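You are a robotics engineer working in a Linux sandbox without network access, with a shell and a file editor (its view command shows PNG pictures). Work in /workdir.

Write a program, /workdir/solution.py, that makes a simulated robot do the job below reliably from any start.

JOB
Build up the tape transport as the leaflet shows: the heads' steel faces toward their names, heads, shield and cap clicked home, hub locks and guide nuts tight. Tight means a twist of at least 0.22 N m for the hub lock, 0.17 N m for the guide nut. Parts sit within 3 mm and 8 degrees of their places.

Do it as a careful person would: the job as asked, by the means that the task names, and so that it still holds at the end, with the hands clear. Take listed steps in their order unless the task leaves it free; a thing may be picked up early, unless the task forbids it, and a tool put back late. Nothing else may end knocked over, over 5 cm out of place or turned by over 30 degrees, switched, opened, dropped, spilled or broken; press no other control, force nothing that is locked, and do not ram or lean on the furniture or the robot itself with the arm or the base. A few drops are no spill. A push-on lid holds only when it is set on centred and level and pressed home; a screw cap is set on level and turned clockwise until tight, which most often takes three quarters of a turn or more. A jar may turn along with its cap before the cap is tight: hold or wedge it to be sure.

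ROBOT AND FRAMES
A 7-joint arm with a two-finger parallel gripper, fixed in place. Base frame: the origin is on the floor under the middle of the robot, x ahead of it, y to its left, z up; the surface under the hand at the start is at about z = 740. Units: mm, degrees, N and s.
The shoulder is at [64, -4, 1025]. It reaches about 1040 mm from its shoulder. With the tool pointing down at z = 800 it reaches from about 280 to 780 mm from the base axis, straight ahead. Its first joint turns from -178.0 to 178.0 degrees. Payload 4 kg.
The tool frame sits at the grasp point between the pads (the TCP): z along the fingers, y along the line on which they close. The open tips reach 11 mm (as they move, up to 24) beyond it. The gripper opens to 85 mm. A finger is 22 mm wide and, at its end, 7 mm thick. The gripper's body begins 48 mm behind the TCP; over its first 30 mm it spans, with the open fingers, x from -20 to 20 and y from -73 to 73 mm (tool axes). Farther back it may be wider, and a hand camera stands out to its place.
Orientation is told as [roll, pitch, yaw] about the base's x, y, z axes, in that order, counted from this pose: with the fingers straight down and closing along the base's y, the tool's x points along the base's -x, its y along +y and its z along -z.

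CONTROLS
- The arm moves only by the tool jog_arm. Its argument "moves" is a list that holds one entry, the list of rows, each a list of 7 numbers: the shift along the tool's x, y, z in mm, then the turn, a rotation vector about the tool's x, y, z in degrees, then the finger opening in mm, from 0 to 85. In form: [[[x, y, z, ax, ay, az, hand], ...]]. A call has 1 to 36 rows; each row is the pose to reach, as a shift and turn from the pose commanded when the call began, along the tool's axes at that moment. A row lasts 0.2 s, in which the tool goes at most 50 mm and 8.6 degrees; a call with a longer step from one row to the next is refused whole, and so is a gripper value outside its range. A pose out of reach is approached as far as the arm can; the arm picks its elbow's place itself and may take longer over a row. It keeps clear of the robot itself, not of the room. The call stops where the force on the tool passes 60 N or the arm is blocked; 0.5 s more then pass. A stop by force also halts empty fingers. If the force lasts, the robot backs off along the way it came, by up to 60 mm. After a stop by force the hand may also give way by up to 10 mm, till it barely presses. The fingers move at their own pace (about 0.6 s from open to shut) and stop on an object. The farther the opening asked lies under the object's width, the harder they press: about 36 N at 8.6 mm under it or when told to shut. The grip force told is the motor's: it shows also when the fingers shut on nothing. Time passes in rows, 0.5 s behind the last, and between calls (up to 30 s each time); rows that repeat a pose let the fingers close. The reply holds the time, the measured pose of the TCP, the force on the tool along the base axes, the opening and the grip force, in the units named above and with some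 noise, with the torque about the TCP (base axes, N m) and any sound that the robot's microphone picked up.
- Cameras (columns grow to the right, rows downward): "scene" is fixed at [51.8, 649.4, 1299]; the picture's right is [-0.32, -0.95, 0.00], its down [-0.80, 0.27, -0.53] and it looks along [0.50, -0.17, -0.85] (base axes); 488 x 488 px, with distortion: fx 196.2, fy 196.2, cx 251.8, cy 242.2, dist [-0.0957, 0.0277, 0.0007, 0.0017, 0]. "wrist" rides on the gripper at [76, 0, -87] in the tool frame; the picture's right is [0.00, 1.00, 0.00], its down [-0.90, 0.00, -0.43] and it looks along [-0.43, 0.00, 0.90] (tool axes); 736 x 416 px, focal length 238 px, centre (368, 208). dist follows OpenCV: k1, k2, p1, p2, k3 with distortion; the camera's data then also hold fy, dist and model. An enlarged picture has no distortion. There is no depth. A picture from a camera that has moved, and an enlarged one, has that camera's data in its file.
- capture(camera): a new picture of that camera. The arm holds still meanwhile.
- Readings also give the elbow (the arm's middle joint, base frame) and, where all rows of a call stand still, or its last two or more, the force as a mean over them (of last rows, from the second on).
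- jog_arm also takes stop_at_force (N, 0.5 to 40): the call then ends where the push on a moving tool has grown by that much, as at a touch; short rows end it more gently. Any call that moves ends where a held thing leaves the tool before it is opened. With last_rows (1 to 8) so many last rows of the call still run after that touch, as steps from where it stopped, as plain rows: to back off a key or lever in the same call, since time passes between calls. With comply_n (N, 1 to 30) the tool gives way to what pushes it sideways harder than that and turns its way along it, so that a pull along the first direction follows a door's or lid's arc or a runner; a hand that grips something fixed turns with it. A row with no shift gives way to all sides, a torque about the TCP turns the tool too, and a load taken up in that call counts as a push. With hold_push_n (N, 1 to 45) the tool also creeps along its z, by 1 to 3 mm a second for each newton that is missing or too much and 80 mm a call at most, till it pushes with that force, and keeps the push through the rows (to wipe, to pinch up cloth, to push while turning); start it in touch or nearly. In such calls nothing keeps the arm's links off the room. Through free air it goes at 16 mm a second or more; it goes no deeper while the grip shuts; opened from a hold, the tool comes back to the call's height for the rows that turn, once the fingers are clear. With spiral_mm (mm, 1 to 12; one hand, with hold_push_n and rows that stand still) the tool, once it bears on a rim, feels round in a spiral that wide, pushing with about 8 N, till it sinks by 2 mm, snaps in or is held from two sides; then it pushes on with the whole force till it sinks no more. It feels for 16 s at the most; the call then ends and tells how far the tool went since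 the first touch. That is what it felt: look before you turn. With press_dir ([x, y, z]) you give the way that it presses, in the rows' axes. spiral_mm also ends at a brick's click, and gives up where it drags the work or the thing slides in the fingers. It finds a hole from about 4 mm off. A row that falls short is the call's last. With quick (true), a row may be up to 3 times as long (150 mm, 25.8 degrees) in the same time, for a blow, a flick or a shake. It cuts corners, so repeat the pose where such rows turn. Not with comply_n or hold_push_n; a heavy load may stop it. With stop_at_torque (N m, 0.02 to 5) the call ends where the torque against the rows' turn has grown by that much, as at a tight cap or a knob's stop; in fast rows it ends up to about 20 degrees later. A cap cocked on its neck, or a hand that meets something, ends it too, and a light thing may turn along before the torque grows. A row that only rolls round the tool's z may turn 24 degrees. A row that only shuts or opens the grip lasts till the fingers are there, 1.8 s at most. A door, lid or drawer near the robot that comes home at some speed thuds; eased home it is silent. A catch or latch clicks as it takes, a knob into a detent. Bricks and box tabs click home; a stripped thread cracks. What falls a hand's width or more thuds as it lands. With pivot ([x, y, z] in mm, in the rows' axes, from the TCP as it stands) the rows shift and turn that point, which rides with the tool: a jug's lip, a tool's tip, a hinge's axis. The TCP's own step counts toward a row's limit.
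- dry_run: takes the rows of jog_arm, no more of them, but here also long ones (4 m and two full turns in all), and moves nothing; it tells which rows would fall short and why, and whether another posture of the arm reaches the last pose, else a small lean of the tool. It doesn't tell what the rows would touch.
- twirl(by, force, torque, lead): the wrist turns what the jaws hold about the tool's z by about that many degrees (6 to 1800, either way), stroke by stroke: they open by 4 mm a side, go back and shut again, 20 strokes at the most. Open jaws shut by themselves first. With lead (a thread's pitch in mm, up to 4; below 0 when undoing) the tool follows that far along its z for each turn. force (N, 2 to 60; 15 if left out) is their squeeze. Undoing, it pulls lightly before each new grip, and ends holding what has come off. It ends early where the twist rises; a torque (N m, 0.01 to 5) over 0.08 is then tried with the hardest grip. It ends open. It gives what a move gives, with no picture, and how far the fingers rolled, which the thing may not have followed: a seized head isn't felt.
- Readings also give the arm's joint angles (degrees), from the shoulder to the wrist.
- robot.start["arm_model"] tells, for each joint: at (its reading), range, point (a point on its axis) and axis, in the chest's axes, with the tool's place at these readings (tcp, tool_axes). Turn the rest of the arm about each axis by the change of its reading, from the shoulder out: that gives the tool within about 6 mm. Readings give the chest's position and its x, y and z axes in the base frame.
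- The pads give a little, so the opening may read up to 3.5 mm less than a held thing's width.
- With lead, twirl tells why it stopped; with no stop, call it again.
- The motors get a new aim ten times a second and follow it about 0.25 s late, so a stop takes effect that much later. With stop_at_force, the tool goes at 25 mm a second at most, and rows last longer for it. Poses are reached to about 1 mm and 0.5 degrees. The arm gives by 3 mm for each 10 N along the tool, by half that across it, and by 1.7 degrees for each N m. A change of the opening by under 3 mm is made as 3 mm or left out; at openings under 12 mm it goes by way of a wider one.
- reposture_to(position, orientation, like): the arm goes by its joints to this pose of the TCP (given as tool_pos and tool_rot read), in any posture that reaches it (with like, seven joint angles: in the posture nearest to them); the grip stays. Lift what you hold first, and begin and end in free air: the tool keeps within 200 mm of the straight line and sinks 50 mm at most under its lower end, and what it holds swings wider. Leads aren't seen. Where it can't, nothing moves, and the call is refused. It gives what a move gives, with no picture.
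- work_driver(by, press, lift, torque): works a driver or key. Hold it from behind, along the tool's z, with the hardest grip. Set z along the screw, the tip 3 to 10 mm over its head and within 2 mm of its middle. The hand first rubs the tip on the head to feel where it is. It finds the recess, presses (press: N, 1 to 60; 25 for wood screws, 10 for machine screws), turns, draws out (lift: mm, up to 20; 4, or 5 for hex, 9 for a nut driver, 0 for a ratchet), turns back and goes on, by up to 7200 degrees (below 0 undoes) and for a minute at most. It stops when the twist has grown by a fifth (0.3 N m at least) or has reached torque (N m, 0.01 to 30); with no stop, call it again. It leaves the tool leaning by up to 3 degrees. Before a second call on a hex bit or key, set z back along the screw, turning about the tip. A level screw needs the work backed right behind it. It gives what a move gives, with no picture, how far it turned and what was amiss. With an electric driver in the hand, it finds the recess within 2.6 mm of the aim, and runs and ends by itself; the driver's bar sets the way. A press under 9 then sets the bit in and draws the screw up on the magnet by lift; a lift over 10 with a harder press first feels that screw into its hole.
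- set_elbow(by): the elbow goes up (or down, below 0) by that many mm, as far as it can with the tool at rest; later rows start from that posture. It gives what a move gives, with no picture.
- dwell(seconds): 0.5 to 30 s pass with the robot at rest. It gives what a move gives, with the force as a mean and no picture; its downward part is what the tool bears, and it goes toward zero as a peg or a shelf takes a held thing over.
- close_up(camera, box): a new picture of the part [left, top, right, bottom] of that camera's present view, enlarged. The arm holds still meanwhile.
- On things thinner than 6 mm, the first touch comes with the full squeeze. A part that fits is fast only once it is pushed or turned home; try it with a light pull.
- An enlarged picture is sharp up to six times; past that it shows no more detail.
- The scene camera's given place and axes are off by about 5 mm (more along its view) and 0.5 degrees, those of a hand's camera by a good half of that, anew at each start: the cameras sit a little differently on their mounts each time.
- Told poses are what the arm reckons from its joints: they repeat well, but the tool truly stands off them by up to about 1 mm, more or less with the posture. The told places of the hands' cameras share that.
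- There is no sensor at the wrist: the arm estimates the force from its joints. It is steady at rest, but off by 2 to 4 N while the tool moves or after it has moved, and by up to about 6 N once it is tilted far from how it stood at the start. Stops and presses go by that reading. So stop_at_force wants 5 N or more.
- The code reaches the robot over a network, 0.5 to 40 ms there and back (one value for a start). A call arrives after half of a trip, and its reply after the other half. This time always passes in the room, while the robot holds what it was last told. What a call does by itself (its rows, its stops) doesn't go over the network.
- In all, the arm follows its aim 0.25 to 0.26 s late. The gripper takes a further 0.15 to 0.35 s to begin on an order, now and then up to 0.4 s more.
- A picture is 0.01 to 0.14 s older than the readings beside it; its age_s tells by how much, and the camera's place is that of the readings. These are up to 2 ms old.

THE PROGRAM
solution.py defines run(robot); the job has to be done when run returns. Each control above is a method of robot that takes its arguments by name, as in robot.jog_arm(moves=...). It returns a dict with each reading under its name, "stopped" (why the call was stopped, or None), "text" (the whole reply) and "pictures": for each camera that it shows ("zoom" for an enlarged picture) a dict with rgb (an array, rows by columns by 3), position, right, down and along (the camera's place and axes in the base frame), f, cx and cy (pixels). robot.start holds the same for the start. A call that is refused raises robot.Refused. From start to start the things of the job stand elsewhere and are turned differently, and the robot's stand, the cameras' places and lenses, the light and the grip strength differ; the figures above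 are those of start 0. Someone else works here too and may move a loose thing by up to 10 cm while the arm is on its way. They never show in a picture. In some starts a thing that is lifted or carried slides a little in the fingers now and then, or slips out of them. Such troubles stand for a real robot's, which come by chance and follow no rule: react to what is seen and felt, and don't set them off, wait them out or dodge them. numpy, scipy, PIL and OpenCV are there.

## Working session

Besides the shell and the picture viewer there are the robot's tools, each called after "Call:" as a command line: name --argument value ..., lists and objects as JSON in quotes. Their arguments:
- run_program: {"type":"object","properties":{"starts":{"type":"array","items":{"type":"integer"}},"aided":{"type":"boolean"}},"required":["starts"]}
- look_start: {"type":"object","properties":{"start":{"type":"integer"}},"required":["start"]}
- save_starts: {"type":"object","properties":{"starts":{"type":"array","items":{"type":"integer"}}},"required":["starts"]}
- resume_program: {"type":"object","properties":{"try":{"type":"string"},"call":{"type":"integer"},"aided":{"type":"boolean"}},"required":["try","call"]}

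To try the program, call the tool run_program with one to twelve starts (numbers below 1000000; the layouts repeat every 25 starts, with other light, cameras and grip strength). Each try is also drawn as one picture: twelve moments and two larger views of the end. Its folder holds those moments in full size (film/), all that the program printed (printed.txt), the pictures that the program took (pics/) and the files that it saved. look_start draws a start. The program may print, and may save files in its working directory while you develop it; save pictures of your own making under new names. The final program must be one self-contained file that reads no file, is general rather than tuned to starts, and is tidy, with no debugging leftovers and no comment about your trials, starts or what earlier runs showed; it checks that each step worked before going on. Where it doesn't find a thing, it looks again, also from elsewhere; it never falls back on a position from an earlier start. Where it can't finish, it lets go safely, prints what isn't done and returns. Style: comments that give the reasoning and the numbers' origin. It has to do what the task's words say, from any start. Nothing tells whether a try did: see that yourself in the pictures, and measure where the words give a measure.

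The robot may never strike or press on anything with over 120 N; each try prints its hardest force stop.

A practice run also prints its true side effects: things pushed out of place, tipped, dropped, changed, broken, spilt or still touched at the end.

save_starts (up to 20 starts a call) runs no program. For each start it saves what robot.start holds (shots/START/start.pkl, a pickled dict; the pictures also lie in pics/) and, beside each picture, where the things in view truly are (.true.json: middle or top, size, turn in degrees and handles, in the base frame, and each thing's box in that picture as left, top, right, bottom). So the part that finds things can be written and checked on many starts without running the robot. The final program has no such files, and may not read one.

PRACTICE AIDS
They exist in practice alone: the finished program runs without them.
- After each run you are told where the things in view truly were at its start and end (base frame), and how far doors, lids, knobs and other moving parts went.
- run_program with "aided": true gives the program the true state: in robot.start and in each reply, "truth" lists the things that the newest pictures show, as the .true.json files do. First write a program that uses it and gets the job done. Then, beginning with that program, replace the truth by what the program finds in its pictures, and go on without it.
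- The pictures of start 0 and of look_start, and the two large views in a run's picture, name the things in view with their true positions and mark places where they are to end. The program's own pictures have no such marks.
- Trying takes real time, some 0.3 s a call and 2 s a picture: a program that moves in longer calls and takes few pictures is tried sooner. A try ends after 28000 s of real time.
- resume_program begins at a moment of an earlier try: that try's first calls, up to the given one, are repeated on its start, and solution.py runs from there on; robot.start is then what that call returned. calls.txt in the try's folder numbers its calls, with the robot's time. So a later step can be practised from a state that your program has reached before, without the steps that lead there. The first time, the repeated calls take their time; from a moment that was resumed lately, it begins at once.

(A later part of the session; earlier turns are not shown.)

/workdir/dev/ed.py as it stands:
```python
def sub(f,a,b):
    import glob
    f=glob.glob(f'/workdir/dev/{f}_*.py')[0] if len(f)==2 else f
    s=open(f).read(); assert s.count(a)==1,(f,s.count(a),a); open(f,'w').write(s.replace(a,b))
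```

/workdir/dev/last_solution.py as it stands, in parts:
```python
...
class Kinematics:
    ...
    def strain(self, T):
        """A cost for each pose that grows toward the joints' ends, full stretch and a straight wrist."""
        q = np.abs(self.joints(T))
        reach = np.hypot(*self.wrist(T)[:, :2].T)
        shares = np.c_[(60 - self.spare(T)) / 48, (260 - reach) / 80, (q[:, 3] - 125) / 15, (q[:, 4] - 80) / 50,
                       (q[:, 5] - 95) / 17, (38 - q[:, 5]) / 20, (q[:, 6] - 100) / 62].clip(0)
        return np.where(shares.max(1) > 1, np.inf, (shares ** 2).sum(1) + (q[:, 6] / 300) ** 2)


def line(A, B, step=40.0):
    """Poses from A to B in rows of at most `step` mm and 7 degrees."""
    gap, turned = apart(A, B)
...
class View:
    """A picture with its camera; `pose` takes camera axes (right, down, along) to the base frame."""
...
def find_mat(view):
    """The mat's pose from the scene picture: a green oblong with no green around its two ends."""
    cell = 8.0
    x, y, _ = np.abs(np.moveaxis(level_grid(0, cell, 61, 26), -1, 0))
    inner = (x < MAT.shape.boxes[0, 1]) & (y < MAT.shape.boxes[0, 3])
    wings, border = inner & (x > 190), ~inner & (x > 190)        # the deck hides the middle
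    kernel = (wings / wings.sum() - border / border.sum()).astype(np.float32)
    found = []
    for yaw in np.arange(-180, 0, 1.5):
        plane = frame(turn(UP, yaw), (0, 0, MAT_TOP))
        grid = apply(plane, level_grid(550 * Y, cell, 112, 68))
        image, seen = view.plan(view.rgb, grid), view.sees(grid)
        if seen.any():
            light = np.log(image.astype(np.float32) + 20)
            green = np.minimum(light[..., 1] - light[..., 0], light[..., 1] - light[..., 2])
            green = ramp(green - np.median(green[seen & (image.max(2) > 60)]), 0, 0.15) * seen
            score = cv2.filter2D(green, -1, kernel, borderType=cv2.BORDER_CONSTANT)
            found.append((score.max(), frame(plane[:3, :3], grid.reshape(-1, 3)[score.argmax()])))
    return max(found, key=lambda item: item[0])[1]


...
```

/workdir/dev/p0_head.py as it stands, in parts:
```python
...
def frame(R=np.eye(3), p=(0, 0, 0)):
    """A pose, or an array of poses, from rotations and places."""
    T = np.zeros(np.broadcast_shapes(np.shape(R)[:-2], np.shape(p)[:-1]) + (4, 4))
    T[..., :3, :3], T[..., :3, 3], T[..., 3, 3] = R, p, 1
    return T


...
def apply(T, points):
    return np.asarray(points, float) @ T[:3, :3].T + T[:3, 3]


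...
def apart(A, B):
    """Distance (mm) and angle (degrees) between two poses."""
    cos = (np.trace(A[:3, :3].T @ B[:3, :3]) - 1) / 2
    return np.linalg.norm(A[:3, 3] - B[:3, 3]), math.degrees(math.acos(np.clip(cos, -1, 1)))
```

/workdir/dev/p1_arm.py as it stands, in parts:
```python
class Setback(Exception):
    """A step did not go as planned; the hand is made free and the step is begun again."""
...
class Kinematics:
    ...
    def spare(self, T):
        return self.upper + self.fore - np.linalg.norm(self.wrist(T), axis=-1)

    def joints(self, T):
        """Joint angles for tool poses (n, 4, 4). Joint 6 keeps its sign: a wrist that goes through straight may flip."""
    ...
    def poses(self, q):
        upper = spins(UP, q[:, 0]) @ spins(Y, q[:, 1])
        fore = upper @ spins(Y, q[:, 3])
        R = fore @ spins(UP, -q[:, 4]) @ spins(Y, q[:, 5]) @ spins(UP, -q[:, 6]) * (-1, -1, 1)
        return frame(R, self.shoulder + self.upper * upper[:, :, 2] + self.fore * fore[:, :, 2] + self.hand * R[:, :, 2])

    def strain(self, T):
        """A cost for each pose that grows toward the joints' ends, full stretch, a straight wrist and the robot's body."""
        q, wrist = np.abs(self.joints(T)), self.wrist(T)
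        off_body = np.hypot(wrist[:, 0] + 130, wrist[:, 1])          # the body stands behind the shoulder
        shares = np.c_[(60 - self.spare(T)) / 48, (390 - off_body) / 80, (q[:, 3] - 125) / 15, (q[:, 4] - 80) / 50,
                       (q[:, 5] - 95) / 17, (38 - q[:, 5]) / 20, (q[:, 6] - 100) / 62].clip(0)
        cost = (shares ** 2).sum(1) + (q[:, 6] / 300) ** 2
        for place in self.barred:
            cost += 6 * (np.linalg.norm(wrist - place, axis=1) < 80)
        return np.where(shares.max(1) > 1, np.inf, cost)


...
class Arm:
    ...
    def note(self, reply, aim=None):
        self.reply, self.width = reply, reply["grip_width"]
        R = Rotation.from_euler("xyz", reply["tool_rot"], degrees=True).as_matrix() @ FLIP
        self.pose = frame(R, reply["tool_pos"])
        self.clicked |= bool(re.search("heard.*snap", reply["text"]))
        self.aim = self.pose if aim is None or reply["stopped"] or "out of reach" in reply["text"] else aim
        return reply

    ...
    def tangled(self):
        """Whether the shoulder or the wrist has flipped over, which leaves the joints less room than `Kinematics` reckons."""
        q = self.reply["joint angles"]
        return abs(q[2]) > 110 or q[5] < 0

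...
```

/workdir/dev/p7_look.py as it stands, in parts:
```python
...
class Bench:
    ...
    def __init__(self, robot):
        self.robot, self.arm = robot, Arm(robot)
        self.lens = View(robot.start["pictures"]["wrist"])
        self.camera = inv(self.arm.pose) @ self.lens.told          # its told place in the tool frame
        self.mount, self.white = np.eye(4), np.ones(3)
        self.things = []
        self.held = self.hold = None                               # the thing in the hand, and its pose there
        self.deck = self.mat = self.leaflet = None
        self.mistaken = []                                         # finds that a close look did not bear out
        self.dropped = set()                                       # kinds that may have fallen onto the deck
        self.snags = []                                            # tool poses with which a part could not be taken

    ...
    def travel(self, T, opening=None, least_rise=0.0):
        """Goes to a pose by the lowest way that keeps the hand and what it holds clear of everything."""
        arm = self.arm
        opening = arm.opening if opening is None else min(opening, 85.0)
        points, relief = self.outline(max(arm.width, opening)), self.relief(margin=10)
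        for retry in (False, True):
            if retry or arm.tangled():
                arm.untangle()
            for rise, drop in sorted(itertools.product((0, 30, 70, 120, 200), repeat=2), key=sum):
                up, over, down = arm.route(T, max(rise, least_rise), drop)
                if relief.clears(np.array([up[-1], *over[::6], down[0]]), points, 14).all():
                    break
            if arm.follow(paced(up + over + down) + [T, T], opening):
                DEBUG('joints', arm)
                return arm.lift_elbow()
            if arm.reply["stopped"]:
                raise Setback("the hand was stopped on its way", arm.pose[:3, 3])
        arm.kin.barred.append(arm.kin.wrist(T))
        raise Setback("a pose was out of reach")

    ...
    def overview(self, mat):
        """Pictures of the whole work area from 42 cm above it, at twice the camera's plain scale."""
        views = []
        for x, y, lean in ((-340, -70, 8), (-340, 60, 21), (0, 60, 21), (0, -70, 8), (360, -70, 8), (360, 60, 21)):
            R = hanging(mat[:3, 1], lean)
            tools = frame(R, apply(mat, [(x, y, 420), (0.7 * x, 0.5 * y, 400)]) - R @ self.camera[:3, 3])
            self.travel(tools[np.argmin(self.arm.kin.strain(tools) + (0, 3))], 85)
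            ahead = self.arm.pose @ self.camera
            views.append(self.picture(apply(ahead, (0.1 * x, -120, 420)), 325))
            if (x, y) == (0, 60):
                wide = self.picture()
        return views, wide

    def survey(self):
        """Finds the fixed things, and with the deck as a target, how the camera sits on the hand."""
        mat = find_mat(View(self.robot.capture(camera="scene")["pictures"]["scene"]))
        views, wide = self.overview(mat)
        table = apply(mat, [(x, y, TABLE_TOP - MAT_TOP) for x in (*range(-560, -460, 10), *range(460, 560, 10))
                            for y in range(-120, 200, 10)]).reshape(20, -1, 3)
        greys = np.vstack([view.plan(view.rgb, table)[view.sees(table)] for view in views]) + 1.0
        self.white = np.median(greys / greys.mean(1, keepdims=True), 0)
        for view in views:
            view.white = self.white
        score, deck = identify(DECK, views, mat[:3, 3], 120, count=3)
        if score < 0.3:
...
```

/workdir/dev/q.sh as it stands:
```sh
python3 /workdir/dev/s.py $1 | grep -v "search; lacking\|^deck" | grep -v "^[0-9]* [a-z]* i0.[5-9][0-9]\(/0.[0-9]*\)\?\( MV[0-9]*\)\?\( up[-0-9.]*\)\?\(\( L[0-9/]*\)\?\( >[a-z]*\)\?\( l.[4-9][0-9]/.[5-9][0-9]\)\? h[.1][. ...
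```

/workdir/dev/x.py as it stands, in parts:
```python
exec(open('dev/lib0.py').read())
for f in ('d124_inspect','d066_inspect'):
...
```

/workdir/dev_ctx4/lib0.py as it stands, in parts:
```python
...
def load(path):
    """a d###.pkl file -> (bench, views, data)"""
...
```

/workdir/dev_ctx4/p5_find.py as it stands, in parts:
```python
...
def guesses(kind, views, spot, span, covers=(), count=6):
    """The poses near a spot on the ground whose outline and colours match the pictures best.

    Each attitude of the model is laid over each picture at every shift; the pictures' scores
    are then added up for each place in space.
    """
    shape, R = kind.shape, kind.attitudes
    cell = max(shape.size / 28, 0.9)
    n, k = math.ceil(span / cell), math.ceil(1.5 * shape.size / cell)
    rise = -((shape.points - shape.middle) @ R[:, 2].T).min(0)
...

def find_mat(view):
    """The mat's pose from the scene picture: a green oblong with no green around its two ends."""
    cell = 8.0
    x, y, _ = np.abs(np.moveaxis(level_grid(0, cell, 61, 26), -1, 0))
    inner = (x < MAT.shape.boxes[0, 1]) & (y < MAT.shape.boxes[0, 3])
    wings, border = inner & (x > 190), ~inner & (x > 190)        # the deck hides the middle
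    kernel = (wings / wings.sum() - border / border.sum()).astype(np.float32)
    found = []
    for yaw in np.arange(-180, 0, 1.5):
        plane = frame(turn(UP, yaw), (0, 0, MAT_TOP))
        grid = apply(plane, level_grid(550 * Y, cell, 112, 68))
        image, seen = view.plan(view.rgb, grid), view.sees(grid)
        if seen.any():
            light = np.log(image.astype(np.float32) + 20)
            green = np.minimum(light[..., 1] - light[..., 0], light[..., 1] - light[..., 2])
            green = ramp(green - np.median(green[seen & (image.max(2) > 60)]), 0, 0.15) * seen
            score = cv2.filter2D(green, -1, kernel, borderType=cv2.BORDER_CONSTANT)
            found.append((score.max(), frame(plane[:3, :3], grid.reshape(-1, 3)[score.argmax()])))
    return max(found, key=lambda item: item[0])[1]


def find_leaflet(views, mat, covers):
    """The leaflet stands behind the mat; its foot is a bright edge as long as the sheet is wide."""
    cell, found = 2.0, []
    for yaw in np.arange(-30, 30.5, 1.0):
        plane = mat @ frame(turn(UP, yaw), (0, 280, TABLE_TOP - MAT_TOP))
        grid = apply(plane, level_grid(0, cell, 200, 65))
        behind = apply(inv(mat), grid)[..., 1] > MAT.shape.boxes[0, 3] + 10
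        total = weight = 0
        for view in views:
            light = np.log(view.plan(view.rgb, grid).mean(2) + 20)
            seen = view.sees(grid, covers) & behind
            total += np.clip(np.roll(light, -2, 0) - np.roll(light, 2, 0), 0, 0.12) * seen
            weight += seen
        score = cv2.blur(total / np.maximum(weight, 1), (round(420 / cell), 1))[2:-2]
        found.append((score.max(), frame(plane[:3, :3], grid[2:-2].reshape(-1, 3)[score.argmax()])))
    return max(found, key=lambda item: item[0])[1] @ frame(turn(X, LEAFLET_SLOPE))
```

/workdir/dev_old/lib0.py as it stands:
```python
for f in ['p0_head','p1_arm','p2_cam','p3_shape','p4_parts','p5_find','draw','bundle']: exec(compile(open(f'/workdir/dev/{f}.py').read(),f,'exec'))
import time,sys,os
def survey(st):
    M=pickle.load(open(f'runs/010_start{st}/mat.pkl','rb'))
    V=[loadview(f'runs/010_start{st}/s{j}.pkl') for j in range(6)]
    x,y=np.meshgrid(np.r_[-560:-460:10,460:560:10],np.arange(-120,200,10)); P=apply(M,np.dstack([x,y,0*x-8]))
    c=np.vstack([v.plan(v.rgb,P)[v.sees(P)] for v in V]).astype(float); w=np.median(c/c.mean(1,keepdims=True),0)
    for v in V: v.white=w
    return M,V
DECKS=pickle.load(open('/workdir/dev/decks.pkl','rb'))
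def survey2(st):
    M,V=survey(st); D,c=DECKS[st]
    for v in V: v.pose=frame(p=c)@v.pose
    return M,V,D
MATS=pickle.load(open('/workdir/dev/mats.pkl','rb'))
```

View /tmp/a.png

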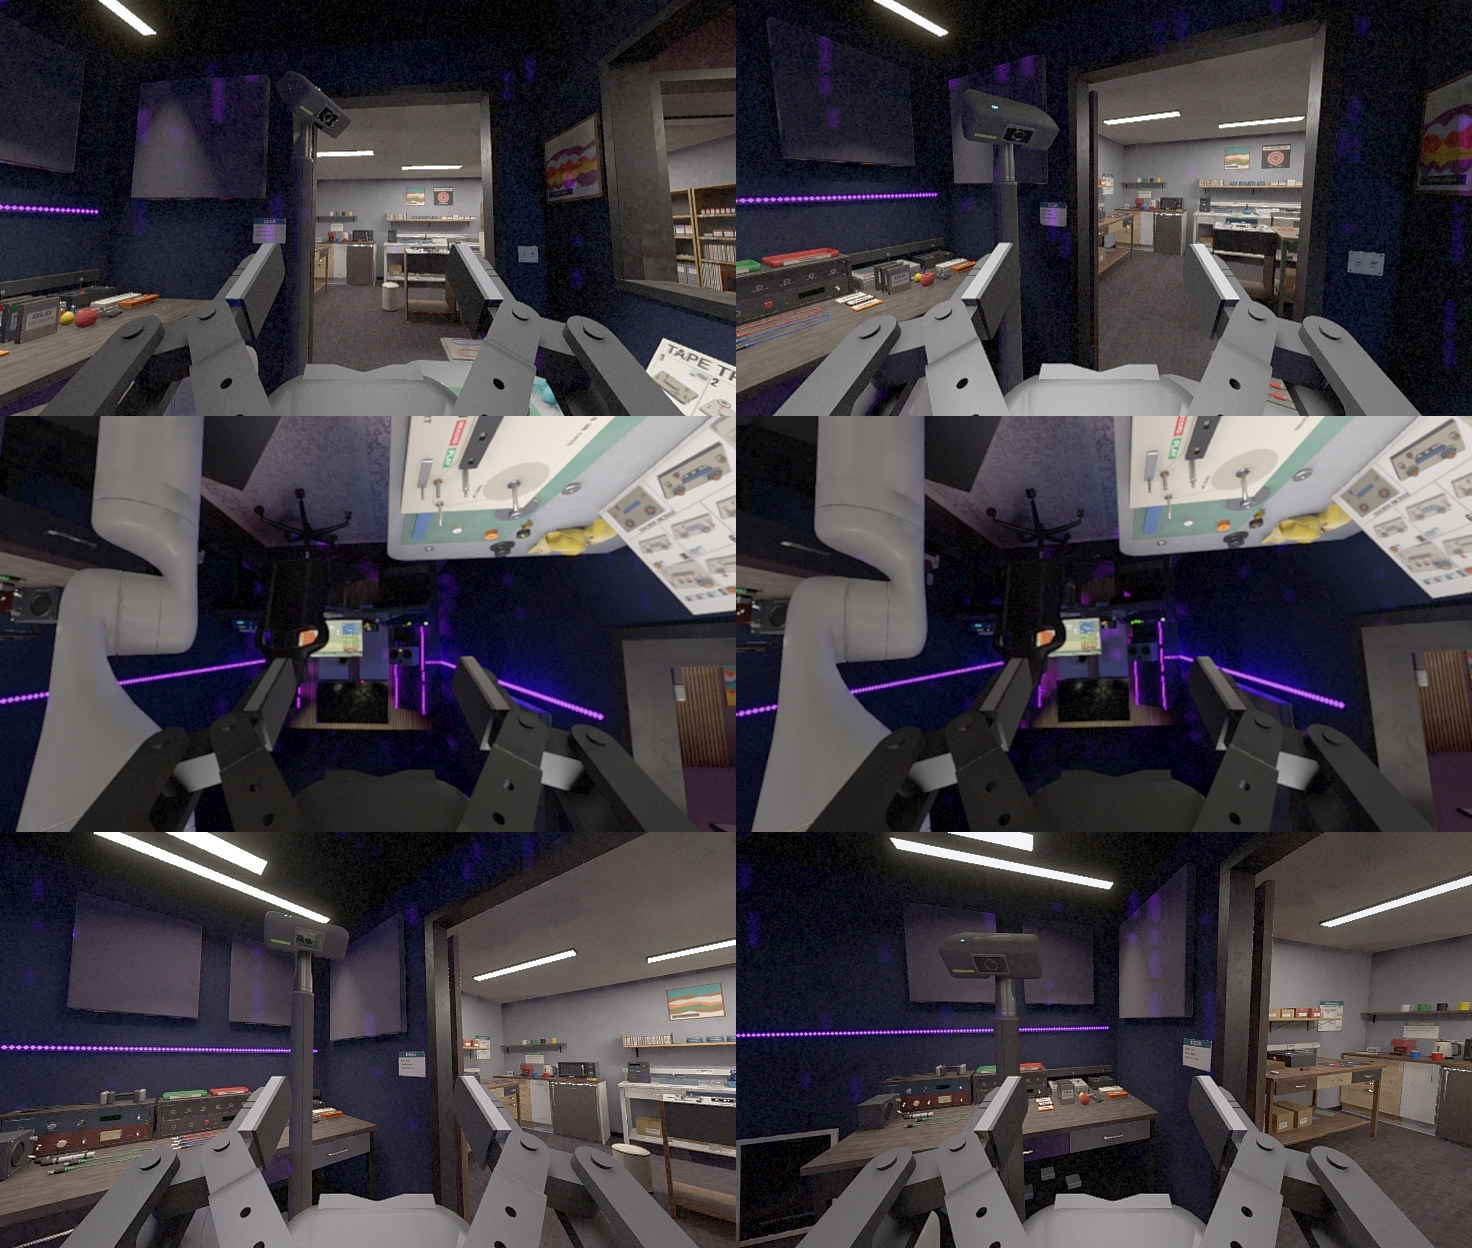

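```bash
cd /workdir; python3 - <<'E'
exec(open('dev/lib0.py').read())
src=open('dev/p5_find.py').read(); i=src.index('def find_mat'); j=src.index('def find_leaflet')
exec(src[i:j].replace('find_mat','fm').replace('item[0])[1]','item[0])'))
import warnings; warnings.simplefilter('ignore')
for f in sorted(glob.glob('runs/04[45]_*/start.pkl')):
    s=pickle.load(open(f,'rb')); a,A=fm(View(s['pictures']['scene'])); w,W=fm(View(s['pictures']['wrist']))
    print(f.split('/')[1],round(a,2),round(w,2),np.round(apart(A,W)))
for n in ('005','008','011','014'):
    d=json.load(open(f'runs/045_start35/pics/{n}_scene.json')); d['rgb']=cv2.imread(f'runs/045_start35/pics/{n}_scene.png')[:,:,::-1].copy(); print(n,fm(View(d))[0])
E
```

```text
044_start0 0.62 0.3 [27.  4.]
044_start1 0.53 0.51 [16.  0.]
044_start14 0.43 0.24 [422.  90.]
044_start15 0.6 0.4 [8. 0.]
044_start16 0.65 0.37 [16.  1.]
044_start17 0.53 0.44 [8. 0.]
044_start18 0.7 0.5 [8. 0.]
044_start19 0.58 0.36 [444. 124.]
044_start2 0.62 0.36 [10.  1.]
044_start3 0.67 0.36 [15.  1.]
045_start14 0.43 0.24 [422.  90.]
045_start18 0.7 0.5 [8. 0.]
045_start29 0.58 0.42 [8. 0.]
045_start30 0.68 0.47 [8. 0.]
045_start31 0.46 0.38 [0. 0.]
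045_start32 0.48 0.39 [11.  1.]
045_start33 0.65 0.42 [8. 0.]
045_start34 0.67 0.5 [18.  0.]
045_start35 0.65 0.32 [27.  6.]
045_start36 0.67 0.51 [102.   1.]
045_start37 0.6 0.65 [11.  0.]
045_start38 0.6 0.42 [13.  1.]
005 nan
008 nan
011 nan
014 nan
```

```bash
cd /workdir; python3 - <<'E'
exec(open('dev/ed.py').read())
sub('p1','''        """A cost for each pose that grows toward the joints' ends, full stretch, a straight wrist and the robot's body."""
        q, wrist = np.abs(self.joints(T)), self.wrist(T)
        off_body = np.hypot(wrist[:, 0] + 130, wrist[:, 1])          # the body stands behind the shoulder
        shares = np.c_[(60 - self.spare(T)) / 48, (390 - off_body) / 80, (q[:, 3] - 125) / 15, (q[:, 4] - 80) / 50,
                       (q[:, 5] - 95) / 17, (38 - q[:, 5]) / 20, (q[:, 6] - 100) / 62].clip(0)
        cost = (shares ** 2).sum(1) + (q[:, 6] / 300) ** 2
''','''        """A cost for each pose that grows toward the joints' ends, full stretch and a straight wrist.

        It also grows as joint 1 nears 95 degrees: from there on the elbow has to dodge the mast on the robot's stand.
        """
        q, wrist = np.abs(self.joints(T)), self.wrist(T)
        shares = np.c_[(q[:, 0] - 80) / 25, (60 - self.spare(T)) / 48, (260 - np.hypot(*wrist[:, :2].T)) / 80,
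                       (q[:, 3] - 125) / 15, (q[:, 4] - 80) / 50, (q[:, 5] - 95) / 17, (38 - q[:, 5]) / 20,
                       (q[:, 6] - 100) / 62].clip(0)
        cost = (shares ** 2).sum(1) + 3 * shares[:, 0] ** 2 + (q[:, 6] / 300) ** 2
''')
sub('p7','''        for retry in (False, True):
            if retry or arm.tangled():
''','''        for last in (False, False, True):          # rows that fell short may have done so only on the way
            if last or arm.tangled():
''')
sub('p7','''            if arm.reply["stopped"]:
                raise Setback("the hand was stopped on its way", arm.pose[:3, 3])
''','''            if arm.reply["stopped"] and "robot's body" not in arm.reply["stopped"]:
                reason = f"the {self.held.kind.name} slipped out" if "left the tool" in arm.reply["stopped"] else "the hand was stopped"
                raise Setback(reason, arm.pose[:3, 3])
''')
sub('p7','''            tools = frame(R, apply(mat, [(x, y, 420), (0.7 * x, 0.5 * y, 400)]) - R @ self.camera[:3, 3])
            self.travel(tools[np.argmin(self.arm.kin.strain(tools) + (0, 3))], 85)
''','''            tools = frame(R, apply(mat, [(share * x, y, 420) for share in (1, 0.85, 0.6)]) - R @ self.camera[:3, 3])
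            self.travel(tools[np.argmin(self.arm.kin.strain(tools) + (0, 0.5, 3))], 85)
''')
sub('p7','''        mat = find_mat(View(self.robot.capture(camera="scene")["pictures"]["scene"]))
''','''        if self.arm.reply is not self.robot.start:       # looking again: the arm goes out of the scene camera's way
            self.travel(self.arm.kin.poses(np.array([[next(self.asides), 15, 0, 85, 0, 80, 0]]))[0])
        score, mat = find_mat(View(self.arm.note(self.robot.capture(camera="scene"))["pictures"]["scene"]))
        if score < 0.25:                                 # about 0.6 with the mat in plain view
            raise Setback("the mat was not found")
''')
sub('p7','''        self.snags = [] ''','''        self.asides = itertools.cycle((0, -40, 40))                # angles of joint 1 at which the arm may wait
        self.snags = [] ''')
sub('p5','''    """The mat's pose from the scene picture: a green oblong with no green around its two ends."""''','''    """The mat in the scene picture, as (score, pose): a green oblong with no green around its two ends."""''')
sub('p5','''        if seen.any():
            light''','''        lit = seen & (image.max(2) > 60)
        if lit.any():
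            light''')
sub('p5','np.median(green[seen & (image.max(2) > 60)])','np.median(green[lit])')
sub('p5','''grid.reshape(-1, 3)[score.argmax()])))
    return max(found, key=lambda item: item[0])[1]
''','''grid.reshape(-1, 3)[score.argmax()])))
    return max(found, key=lambda item: item[0], default=(0, None))
''')
E
grep -n "find_mat" dev/*.py | cut -c1-120; grep -n "SETBACK" runs/045_*/log.txt | grep -v "row 24" | cut -c1-150; python3 - <<'E'
import pickle
s=pickle.load(open('/workdir/runs/045_start35/start.pkl','rb')); print([k for k in s])
E
```

```text
dev/last_solution.py:946:def find_mat(view):
dev/last_solution.py:1127:        mat = find_mat(View(self.robot.capture(camera="scene")["pictures"]["scene"]))
dev/mat0.py:2:def find_mat(view):
dev/p5_find.py:166:def find_mat(view):
dev/p7_look.py:113:        score, mat = find_mat(View(self.arm.note(self.robot.capture(camera="scene"))["pictures"]["sce
runs/045_start18/log.txt:31:SETBACK the hand was stopped on its way t=201 call=88 F=[-1.4 -0.4  1.2] w=41.1 stopped in row 7: the held thing left the 
runs/045_start18/log.txt:52:SETBACK the hand was stopped on its way t=286 call=133 F=[-0.4  0.2 -1.2] w=40.7 stopped in row 4: the held thing left the
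runs/045_start29/log.txt:43:SETBACK the hand was stopped on its way t=254 call=113 F=[ 4.1 -0.1  0.9] w=42.1 stopped in row 8: the held thing left the
runs/045_start30/log.txt:162:SETBACK the record head is not on its seat t=867 call=342 F=[1.7 0.8 0.8] w=85.1  [441.5 372.2 882.8] 
runs/045_start32/log.txt:99:SETBACK the hand was stopped on its way t=667 call=222 F=[ 0.  -3.7 -1. ] w=15.1 stopped in row 10: the held thing left th
runs/045_start32/log.txt:142:SETBACK the hand was stopped on its way t=864 call=304 F=[-0.6 -1.9  1.5] w=19.6 stopped in row 23: the held thing left t
runs/045_start33/log.txt:10:SETBACK the hand was stopped on its way t=102 call=43 F=[ 0.2 -0.9  0.8] w=21.5 stopped in row 9: the held thing left the 
runs/045_start33/log.txt:12:SETBACK the reel table is not on its seat t=111 call=49 F=[ 1.2 -0.3  0.4] w=84.8  [457.9 367.8 882.6] 
runs/045_start33/log.txt:14:SETBACK the reel table is not where it was t=122 call=54 F=[0.1 0.5 0.9] w=84.8  [451.2 375.8 882.8] 
runs/045_start33/log.txt:20:SETBACK the reel table is not where it was t=176 call=77 F=[-0.7 -0.6 -0.1] w=84.8  [435.2 402.  895.3] 
runs/045_start33/log.txt:177:SETBACK the guide flange slipped out t=974 call=381 F=[-0.6 -2.  -2. ] w=20.8 stopped in row 5: the held thing left the t
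runs/045_start33/log.txt:207:SETBACK the guide sleeve did not lie right between the fingers t=1097 call=446 F=[ 0.  -0.6  0. ] w=36.5  [209.4 594.2 77
runs/045_start33/log.txt:220:SETBACK the guide sleeve is not where it was t=1154 call=474 F=[ 1.1 -1.  -0.3] w=85.2  [214.5 592.3 841.3] 
runs/045_start34/log.txt:68:SETBACK the hub lock has moved t=440 call=166 F=[1.7 0.2 1.2] w=47.3  [ 83.5 722.2 814.1] 
runs/045_start34/log.txt:70:SETBACK the hub lock is not where it was t=447 call=171 F=[ 0.   1.2 -1.1] w=85.2  [ 86.1 702.4 838.4] 
runs/045_start35/log.txt:1:SETBACK the hand was stopped on its way t=6 call=2 F=[ 0.3  1.1 -3. ] w=85.1 stopped in row 19: the arm was blocked (arm ne
runs/045_start35/log.txt:149:SETBACK the hand was stopped on its way t=874 call=342 F=[-0.7  0.5 -2.7] w=15.2 stopped in row 4: the held thing left th
runs/045_start38/log.txt:39:SETBACK the hub adaptor has moved t=239 call=105 F=[ 0.3 -2.  -1.7] w=65.2  [821.3 141.  818.5] 
runs/045_start38/log.txt:41:SETBACK the hub adaptor is not where it was t=246 call=110 F=[ 1.2 -2.6 -3.6] w=85.1  [801.5 143.9 844. ] 
['stopped', 'text', 'time', 'tool_pos', 'tool_rot', 'force', 'torque', 'grip_width', 'gripper_force', 'joint angles', 'elbow', 'chest position', 'chest axes', 'pictures', 'arm_model']
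```

```bash
cd /workdir; sh dev/q.sh 045 220 | head -90
```

```text
045_start14 grip 39.0 ['t=1771'] ['12:27:46']
    untangle [145.5, -19.0, 140.9, 84.0, 18.3, 76.2, -51.0] [ -3.83 16.51 -0. 82.79 5.41 74.83 -42.24]
  deck [334.04, -349.07, 788.28, -0.02, 0.07, -134.96] mount [-3.16, 0.82, -5.1, -0.09, -0.04, 0.32] 0.69 ok
045_start37 grip 36.6 ['t=1871'] ['12:29:37']
110 guinut i0.67 L0/1 h.78 p6.8 p6.8 v.76(0.2,0.3,7.1) s900 s900 s373T v.77(-0.1,0.5,1.6) ok
045_start33 grip 33.6 ['t=1862'] ['12:28:57']
   SETBACK the hand was stopped on its way t=102 call=43 F=[ 0.2 -0.9 0.8] w=21.5 stopped in row 9: the held thing left the tool; the commanded pose is now t [471.5 385.3 895.6]
   v.12(0.2,-0.5,1.1)
   SETBACK the reel table is not on its seat t=111 call=49 F=[ 1.2 -0.3 0.4] w=84.8 [457.9 367.8 882.6]
005 reetab i0.14/0.11 MV23 up0.92
   SETBACK the reel table is not where it was t=122 call=54 F=[0.1 0.5 0.9] w=84.8 [451.2 375.8 882.8]
007 reetab i0.28/0.17 MV8 up0.89
008 reetab i0.21/0.15 up0.91
009 reetab i0.20/0.13 up0.90
   SETBACK the reel table is not where it was t=176 call=77 F=[-0.7 -0.6 -0.1] w=84.8 [435.2 402. 895.3]
011 reetab i0.34/0.20 up0.84 L26/7 l.42/.39 h.74(-0.2,-6.1) p-0.3 v.78 ok
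026 hubada i0.63 L15/15 l.54/.67 h.89 loc0.49(0.3,-0.0) p0.0 v.77 ok
038 hubloc i0.73 L15/15 l.43/.65 h.73 loc0.48(0.1,-0.0) p3.1 p3.1 v.83(-0.1,-0.4,3.4) s910 s192T v.83 ok
   SETBACK the guide flange slipped out t=974 call=381 F=[-0.6 -2. -2. ] w=20.8 stopped in row 5: the held thing left the tool; the commanded pose is now t [321.3 399.6 798.9]
   SETBACK the guide sleeve did not lie right between the fingers t=1097 call=446 F=[ 0. -0.6 0. ] w=36.5 [209.4 594.2 774.8]
088 guisle i0.08/0.07 MV20 up0.26
   SETBACK the guide sleeve is not where it was t=1154 call=474 F=[ 1.1 -1. -0.3] w=85.2 [214.5 592.3 841.3]
045_start36 grip 32.6 ['t=1796'] ['12:29:45']
058 plahea i0.66/0.50 up0.00 L60/30
    untangle [49.9, 64.5, 8.4, 27.3, 1.8, 117.6, -9.7] [ 48.26 64.64 0. 27.02 8.18 117.82 -12.22]
   h.84 p6.8 p6.7 h.85 p5.6 p5.4.* p-0.6 v.80 ok
100 guinut i0.70 h.85 p6.2 p6.2 v.79(0.1,-0.1,6.4) s940 s720 s529T
    untangle [79.4, 84.0, 126.4, 118.3, -64.9, 117.5, -175.6] [ 35.76 17.46 0. 116.9 0.74 45.74 100.72]
   v.77 ok
045_start30 grip 38.3 ['t=1905'] ['12:30:35']
039 erahea i0.68/0.48 up-0.00 L53/38 >rack l.42/.74 h.86 loc0.41(0.8,-0.1) p-0.9 v.83(-0.2,-0.1,-1.8) L4/1 h.76 p7.6 p5.3* p1.8 v.77 ok
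051 rechea i0.70/0.48 up-0.00 L68/23 >rack h.87 loc0.46(1.9,0.0) p5.5 p5.4 h.87 loc0.47(0.1,0.0) p3.5 p-0.7 v.73(-1.1,0.5,-1.6) L4/1 l.55/.52 h.81(1.9,3.8) p9.1 p7.9 h.80 p8.9 p8.8 p8.5S... p-0.4 v.22(0.5,-0.3,10.2)
   SETBACK the record head is not on its seat t=867 call=342 F=[1.7 0.8 0.8] w=85.1 [441.5 372.2 882.8]
069 plahea i0.68/0.48 up-0.00 L38/53 >rack J
    untangle [43.0, 47.0, -32.8, 116.9, 12.2, -7.8, -148.4] [ 65.88 41.3 0. 117.7 -112.18 24.39 -33.11]
   h.77 loc0.53(1.0,0.1) p4.9 p-0.3 v.81(-0.5,-0.5,-1.9) L4/1 h.78 p7.1 p5.1* p1.6 v.84 ok
045_start35 grip 35.5 ['t=1846'] ['12:29:34']
   SETBACK the hand was stopped on its way t=6 call=2 F=[ 0.3 1.1 -3. ] w=85.1 stopped in row 19: the arm was blocked (arm near the robot's body); the com [ 86.4 513.9 1071.7] stops so far: 1
   SETBACK row 24 steps farther than a row can; nothing moved t=7 call=5 F=[ 1.2 2.1 -3.1] w=85.1 [ 86.8 513. 1101.5] stops so far: 1
   SETBACK row 24 steps farther than a row can; nothing moved t=9 call=8 F=[ 0. 0. -2.4] w=85.1 [ 86.8 513.8 1132.7] stops so far: 1
   SETBACK row 24 steps farther than a row can; nothing moved t=11 call=11 F=[ 2.4 1.5 -2.4] w=85.1 [ 87.1 513.3 1161.8] stops so far: 1
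   SETBACK row 24 steps farther than a row can; nothing moved t=14 call=14 F=[ 1.4 -0.2 -1.2] w=85.1 [ 87.2 513.5 1192.6] stops so far: 1
  deck [389.05, 374.43, 788.29, -0.01, 0.02, -45.05] mount [0.63, 0.91, -1.34, -0.17, 0.06, -0.13] 0.69 ok
057 plahea i0.57/0.44 up0.00 L52/38
   SETBACK the hand was stopped on its way t=874 call=342 F=[-0.7 0.5 -2.7] w=15.2 stopped in row 4: the held thing left the tool; the commanded pose is now t [194.5 625.1 881.7] stops so far: 1
063 plahea i0.59/0.46 up0.00 L60/30 h.81 loc0.45(0.5,0.5) p5.7 p3.6* p0.2 v.72 ok
045_start32 grip 34.8 ['t=1821'] ['12:28:47']
036 erahea i0.62/0.48 up0.00 >mat h.58(1.6,-5.5) p3.1 p2.9
040 erahea i0.55/0.41 up0.00 L67/23 l.52/.71
   SETBACK the hand was stopped on its way t=667 call=222 F=[ 0. -3.7 -1. ] w=15.1 stopped in row 10: the held thing left the tool; the commanded pose is now [579.5 244.3 878.9] heard: thud
043 erahea i0.40/0.30 up-0.00
044 erahea i0.48/0.34 up0.00 L37/53 h.89(-1.1,-1.9) p4.1 p2.2* p-1.1 v.74 ok
054 plahea i0.54/0.42 MV7 up0.00 >mat
   SETBACK the hand was stopped on its way t=864 call=304 F=[-0.6 -1.9 1.5] w=19.6 stopped in row 23: the held thing left the tool; the commanded pose is now [645.3 149.5 916.2] heard: thud
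062 shi i0.54 L13/8 h.79 loc0.48(0.1,-0.2) p0.5.* p-0.7 v.84 ok
045_start38 grip 41.3 ['t=1762'] ['12:28:01']
017 hubada i0.70 L15/15 l.01/.02
   SETBACK the hub adaptor has moved t=239 call=105 F=[ 0.3 -2. -1.7] w=65.2 [821.3 141. 818.5]
019 hubada i0.02/0.02 MV27 up0.78
   SETBACK the hub adaptor is not where it was t=246 call=110 F=[ 1.2 -2.6 -3.6] w=85.1 [801.5 143.9 844. ]
043 erahea i0.66/0.51 up0.00 L60/30 l.32/.54 h.73 p5.8 p4.0.* p-0.5 v.77 ok
103 guinut i0.68 L15/15 h.80(0.1,1.6) p6.3 p6.3 v.82(-0.6,-0.2,6.5) s900 s900 s361T v.79(-0.9,-0.0,1.3) ok
045_start31 grip 39.2 ['t=1786'] ['12:29:32']
022 hubloc i0.78 h.73(-1.8,-1.6) p11.2 p11.2 h.77 p11.3 p9.9 p1.4S v.82(-0.1,-0.3,3.5) s910 s180T v.83 ok
038 erahea i0.68/0.54 up0.00 L45/45 l.39/.71 h.88 p5.9 p4.1.* p-0.4 v.72 ok
082 guisle i0.76 up0.00 L53/37 J h.83 p-1.7 v.83 ok
116 cap i0.52/0.31 up0.00 L23/68 h.84(-0.1,-1.5) loc0.46(0.9,0.1) p1.6 p0.7 p0.9 v.81(0.3,-0.9,1.6) ok
045_start29 grip 35.8 ['t=1849'] ['12:30:36']
017 hubada i0.71 L31/37
   SETBACK the hand was stopped on its way t=254 call=113 F=[ 4.1 -0.1 0.9] w=42.1 stopped in row 8: the held thing left the tool; the commanded pose is now t [758.9 269. 893.6] heard: thud
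045_start34 grip 28.6 ['t=1842'] ['12:30:12']
029 hubloc i0.73 L7/7 l.01/.04
   SETBACK the hub lock has moved t=440 call=166 F=[1.7 0.2 1.2] w=47.3 [ 83.5 722.2 814.1]
031 hubloc i0.03/0.03 MV16 up0.55
   SETBACK the hub lock is not where it was t=447 call=171 F=[ 0. 1.2 -1.1] w=85.2 [ 86.1 702.4 838.4]
   gone(plahea)
058 plahea i0.55/0.40 MV7 up0.00 L45/45 >rack l.54/.53 h.84 loc0.31(0.8,0.1) h.85 loc0.34(1.0,0.2) p-0.3 v.69 L4/0 h.79 p5.9 p4.0* p-0.0 v.72 ok
045_start18 grip 33.1 ['t=1764'] ['12:29:50']
012 hubada i0.75 L8/7
   SETBACK the hand was stopped on its way t=201 call=88 F=[-1.4 -0.4 1.2] w=41.1 stopped in row 7: the held thing left the tool; the commanded pose is now t [179.8 629.5 899.8] heard: thud
020 hubada i0.74 L17/22
   SETBACK the hand was stopped on its way t=286 call=133 F=[-0.4 0.2 -1.2] w=40.7 stopped in row 4: the held thing left the tool; the commanded pose is now t [796.1 243.5 885.1]
```

```bash
cd /workdir; tail -22 runs/045_start31/log.txt | cut -c1-220; echo; sed -n '140,175p' runs/045_start30/log.txt | cut -c1-260; echo; sed -n '200,226p' runs/045_start33/log.txt | cut -c1-200
```

```text
  down [ 0.03 -0.18  0.13 -0.07  0.12 -0.19] t=1708 call=583 F=[ 0.5 -0.7 -0.2] w=50.8 
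  grip 36 t=1709 call=584 F=[ 0.3 -1.3  0. ] w=36.0  32.1
  hold 0.77 [ 0.09  0.09 -0.  ] [ 0.01  1.53 -0.  ] d113_hold t=1714 call=587 F=[ 1.  -0.2 -2.5] w=36.0 
  locate 0.75 [-0.38 -0.07  0.01  0.   -0.02  0.01] d114_locate
  close [-0.37  0.11 -0.09] [-0.18 -0.03 -0.03]
  put left 0.6 [-0.24 -0.06  0.61] t=1725 call=593 F=[-0.8  0.   2.7] w=36.0  
  verify 0.84 [ 0.12  0.16  0.69 -0.31 -0.41  0.  ] [0.84 0.82 0.83 0.23 0.19 0.26 0.27 0.2  0.14 0.12] d115_verify
  DONE t=1734 call=599 F=[ 0.6 -0.1 -1.9] w=85.0  0.1 12:28:55 {}
cap inspect 2 0.52 rival 0.31 (was 0.45) [594.11 -72.14 751.03] moved [0.62 0.47 0.04] up [0.82 0.57 0.  ] d116_inspect t=1745 call=605 F=[ 0.1  0.7 -0.7] w=85.0 
  plan c=10.2 lean 23/68 t=22 open=37 to deck hold [  13.05    0.     25.74   -0.   -112.5    -0.  ]
  JOINTS [-22.16  41.8   -0.    99.05 -36.69  38.32  90.44] [-45.5, 48.7, -37.9, 98.0, 11.2, 32.8, 50.5] (np.float64(0.5144889061852372), 0.20067046259822263)
  last 0.71/0.70 [-0.24 -0.48  0.  ] d117_last
  down [ 0.44  0.53 -0.29 -0.15 -0.06  0.12] t=1759 call=611 F=[0.6 0.5 0.6] w=37.1 
  grip 22 t=1761 call=612 F=[0.8 0.3 0.3] w=22.0  39.2
  hold 0.84 [-0.05  0.02 -0.  ] [ 0.01 -1.52 -0.11] d118_hold t=1768 call=615 F=[ 1.3 -1.1  0.1] w=22.0 
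  locate 0.46 [-0.15  0.88 -0.03 -0.01 -0.    0.06] d119_locate
  close [-0.45 -0.15  0.19] [-0.33  0.07  0.08]
  put left 1.6 [-0.48 -0.58  1.59] t=1773 call=618 F=[-0.7 -0.3  6.7] w=22.0  
  put left 0.7 [-0.98 -0.78  0.69] t=1774 call=619 F=[-2.9 -3.  11.7] w=22.0  heard: snap
  put left 0.9 [-0.98 -0.78  0.89] t=1775 call=620 F=[ 0.5 -0.5  1.4] w=22.0  
  verify 0.81 [ 0.26 -0.91  1.57 -1.51 -2.38  0.  ] [0.81 0.81 0.73 0.37 0.3 ] d120_verify
  DONE t=1786 call=626 F=[ 0.8  0.9 -1.3] w=85.3  0.0 12:29:32 {}

  put left -0.7 [ 0.95 -0.83 -0.71] t=790 call=298 F=[ 1.7 -0.4  1. ] w=23.7  
  verify 0.73 [-1.08  0.49 -1.55 -3.26 -0.1  -1.16] [0.73 0.61 0.58 0.37] d057_verify
  plan c=0.4 lean 4/1 t=20 open=35 to deck hold [   1.     -0.     25.63  127.28 -127.28   -0.  ]
  last 0.55/0.52 [ 0.53 -1.79  0.  ] d058_last
  down [ 0.12 -0.35 -0.41  0.19 -0.19 -0.24] t=809 call=310 F=[0.5 0.1 2.5] w=35.2 
  grip 20 t=810 call=311 F=[0.1 1.  0.2] w=20.0  31.1
  hold 0.81 [ 1.95 -0.01  0.  ] [-0.01  3.78 -0.01] d059_hold t=816 call=314 F=[-2.2  1.2 -1.8] w=20.0 
  locate 0.66 [-0.43  0.31  0.02 -0.01 -0.   -0.09] d060_locate
  close [ 0.41 -0.23 -0.1 ] [-0.08  0.29 -0.25]
  put left 9.1 [1.05 0.16 9.1 ] t=823 call=320 F=[-1.1  0.   2.3] w=20.0 stopped in row 5: the force on the tool changed by as much as was asked; th 
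  put left 7.9 [-0.15  1.06  7.9 ] t=825 call=321 F=[-0.4  0.1  3. ] w=20.0 stopped in row 8: the force on the tool changed by as much as was asked; th 
  hold 0.80 [0.39 0.03 0.01] [ 0.01  1.35 -0.02] d061_hold t=827 call=323 F=[-0.2 -0.6 -2.9] w=20.0 
  locate 0.66 [ 0.03 -0.01  0.03 -0.01  0.    0.02] d062_locate
  close [ 0.43 -0.41 -1.19] [ 0.22 -0.18 -0.21]
  put left 8.9 [0.48 0.28 8.9 ] t=834 call=329 F=[-0.2  1.3  1.7] w=20.0 stopped in row 6: the force on the tool changed by as much as was asked; th 
  put left 8.8 [0.38 0.28 8.8 ] t=836 call=330 F=[-1.3  0.2  2.2] w=20.0 stopped in row 8: the force on the tool changed by as much as was asked; th 
  put left 8.5 [ 6.98 -6.52  8.5 ] t=847 call=331 F=[1.4 1.9 5.9] w=20.0  the tool went since the first touch: [6.8, -6.5, -0.1]
  push [ 0.01 -0.22 -6.7 ] [-0.3, -0.4, 17.6] False 20.0
  push [-0.09 -0.74 -9.9 ] [-2.4, -1.8, 24.1] False 20.0
  push [ -0.08  -0.76 -11.59] [-3.7, -1.9, 29.5] False 20.0
  put left -0.4 [ 6.38 -6.52 -0.4 ] t=857 call=336 F=[-0.9 -1.4  4.4] w=20.0  
  verify 0.22 [ 0.51 -0.35 10.16 -1.03  0.01 -1.39] [0.2  0.17 0.2  0.22] d063_verify
SETBACK the record head is not on its seat t=867 call=342 F=[1.7 0.8 0.8] w=85.1  [441.5 372.2 882.8] 
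record head inspect 2 0.76 rival 0.49 (was 0.70) [444.19 363.04 799.11] moved [ 8.77 -7.55  7.14] up [ 0. -0.  1.] d064_inspect t=876 call=347 F=[ 0.   0.7 -1.7] w=85.1 
  plan c=0.3 lean 0/1 t=24 open=39 to deck hold [  0.     1.    25.42   0.   180.     0.  ]
  last 0.90/0.89 [-0.32 -0.16 -0.  ] d065_last
  down [ 0.33 -0.07 -0.27  0.09  0.17  0.02] t=886 call=351 F=[-1.4  0.5  1.2] w=39.7 
  grip 24 t=888 call=352 F=[-1.4  0.5  1.3] w=23.7  38.3
  hold 0.81 [-0.41 -0.07  0.  ] [-0.01  1.08  0.06] d066_hold t=892 call=355 F=[ 1.1 -0.7 -1.4] w=23.7 
  locate 0.63 [-0.27 -0.07 -0.04  0.    0.   -0.04] d067_locate
  close [-0.03  0.33 -0.16] [0.09 0.13 0.02]
  put left 5.4 [0.52 0.22 5.43] t=898 call=360 F=[-1.7  0.7  0.4] w=23.7 stopped in row 9: the force on the tool changed by as much as was asked; th 
  put left 4.5 [0.42 0.32 4.53] t=900 call=361 F=[-2.4 -2.1 10.1] w=23.7  
  push [ 0.01 -0.14 -8.04] [-3.7, -3.7, 13.3] True 23.7
  put left 0.0 [0.22 0.12 0.03] t=903 call=363 F=[-0.5 -1.   0.7] w=23.7  
  verify 0.82 [-0.93 -0.4   0.4  -1.33 -0.4  -0.33] [0.82 0.76 0.62 0.34] d068_verify

  verify 0.84 [-0.06 -0.37 -0.16 -0.33  1.78 -0.  ] [0.84 0.83 0.43 0.45 0.45 0.4  0.26 0.23 0.17 0.1  0.11 0.14 0.14 0.09 0.1  0.08] d080_verify
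  DONE t=1076 call=436 F=[ 0.8 -0.2  0.1] w=85.2  0.0 12:14:58 {}
guide sleeve inspect 2 0.84 rival 0.34 (was 0.70) [209.64 594.02 748.2 ] moved [ 0.23 -1.9  -2.74] up [-0. -0.  1.] d081_inspect t=1087 call=440 F=[-0.1 -0.6 -2.3] w=85.2 
  plan c=0.4 lean 0/0 t=21 open=36 to deck hold [  0.     0.    26.08   0.   180.     0.  ]
  last 0.85/0.84 [ 0.15 -0.34  0.  ] d082_last
  down [ 0.48 -0.52 -0.51 -0.1  -0.14  0.05] t=1094 call=444 F=[-0.1 -0.5  0.1] w=36.5 
  grip 21 t=1096 call=445 F=[ 0.  -0.8 -0.1] w=12.5  0.1
SETBACK the guide sleeve did not lie right between the fingers t=1097 call=446 F=[ 0.  -0.6  0. ] w=36.5  [209.4 594.2 774.8] 
guide sleeve inspect 2 0.80 rival 0.00 (was 0.84) [905.48  63.76 748.22] moved [-1.65  0.74 -2.45] up [0. 0. 1.] d083_inspect t=1108 call=451 F=[-0.6 -1.1 -0.9] w=85.2 
  plan c=3.5 lean 30/30 t=21 open=36 to deck hold [-11.03   0.    26.25   0.   150.     0.  ]
  last 0.50/0.83 [0.41 0.07 0.  ] d084_last
  down [-0.55 -0.41  0.35 -0.02 -0.31  0.05] t=1116 call=455 F=[ 0.4 -0.4  0.1] w=36.5 
  grip 21 t=1118 call=456 F=[-0.7 -0.4  0.2] w=20.8  34.2
  hold 0.78 [-0.16 -0.   -0.  ] [-0.    0.44 -0.  ] d085_hold t=1126 call=461 F=[ 0.8 -0.6  0.7] w=20.8 
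  locate 0.69 [-0.54 -0.33  0.   -0.01 -0.   -0.12] d086_locate
  close [ 0.36 -0.27 -0.2 ] [ 0.27  0.31 -0.02]
  put left 0.2 [0.45 0.07 0.2 ] t=1135 call=464 F=[-1.2  0.8  1.9] w=20.8  
  verify 0.76 [ 0.38  0.4  -0.2  -0.07  0.01  0.  ] [0.76 0.74 0.58 0.26 0.34 0.34 0.34 0.24 0.09 0.07 0.07 0.07 0.07] d087_verify
  DONE t=1145 call=470 F=[ 0.  -0.1 -1.6] w=85.2  0.0 12:15:40 {}
guide sleeve inspect 2 0.08 rival 0.07 (was 0.84) [191.78 614.92 756.51] moved [-12.55  15.55   2.54] up [-0.66  0.7   0.26] d088_inspect t=1154 call=474 F=[ 1.1 -1.  -0.3] w=85.2 
SETBACK the guide sleeve is not where it was t=1154 call=474 F=[ 1.1 -1.  -0.3] w=85.2  [214.5 592.3 841.3] 
  search; lacking {} d089_search
guide sleeve inspect 2 0.83 rival 0.00 (was 0.60) [193.49 501.63 748.22] moved [0.14 0.23 0.01] up [-0. -0.  1.] d090_inspect t=1171 call=483 F=[ 0.6 -1.6 -0.6] w=85.2 
  plan c=0.4 lean 0/0 t=21 open=36 to deck hold [  0.     0.    26.08   0.   180.     0.  ]
  last 0.85/0.85 [ 0.27 -0.07  0.  ] d091_last
  down [-0.5   0.72  0.1  -0.34 -0.02  0.17] t=1180 call=487 F=[ 1.9 -0.5  1.1] w=36.5 
  grip 21 t=1182 call=488 F=[ 2.7 -0.7  1.1] w=20.5  34.0
```

```bash
cd /workdir; python3 - <<'E'
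import cv2,glob,numpy as np
def g(r,n): 
    im=cv2.imread(glob.glob(f'runs/{r}/d{n:03d}_*.jpg')[0]); return im[:,:1472] if im.shape[1]>=1472 else np.hstack([im,im*0])
cv2.imwrite('/tmp/a.png',cv2.resize(np.vstack([g('045_start33',n) for n in (4,7,11)]),None,fx=0.8,fy=0.8))
E
```

```text
(no output)
```

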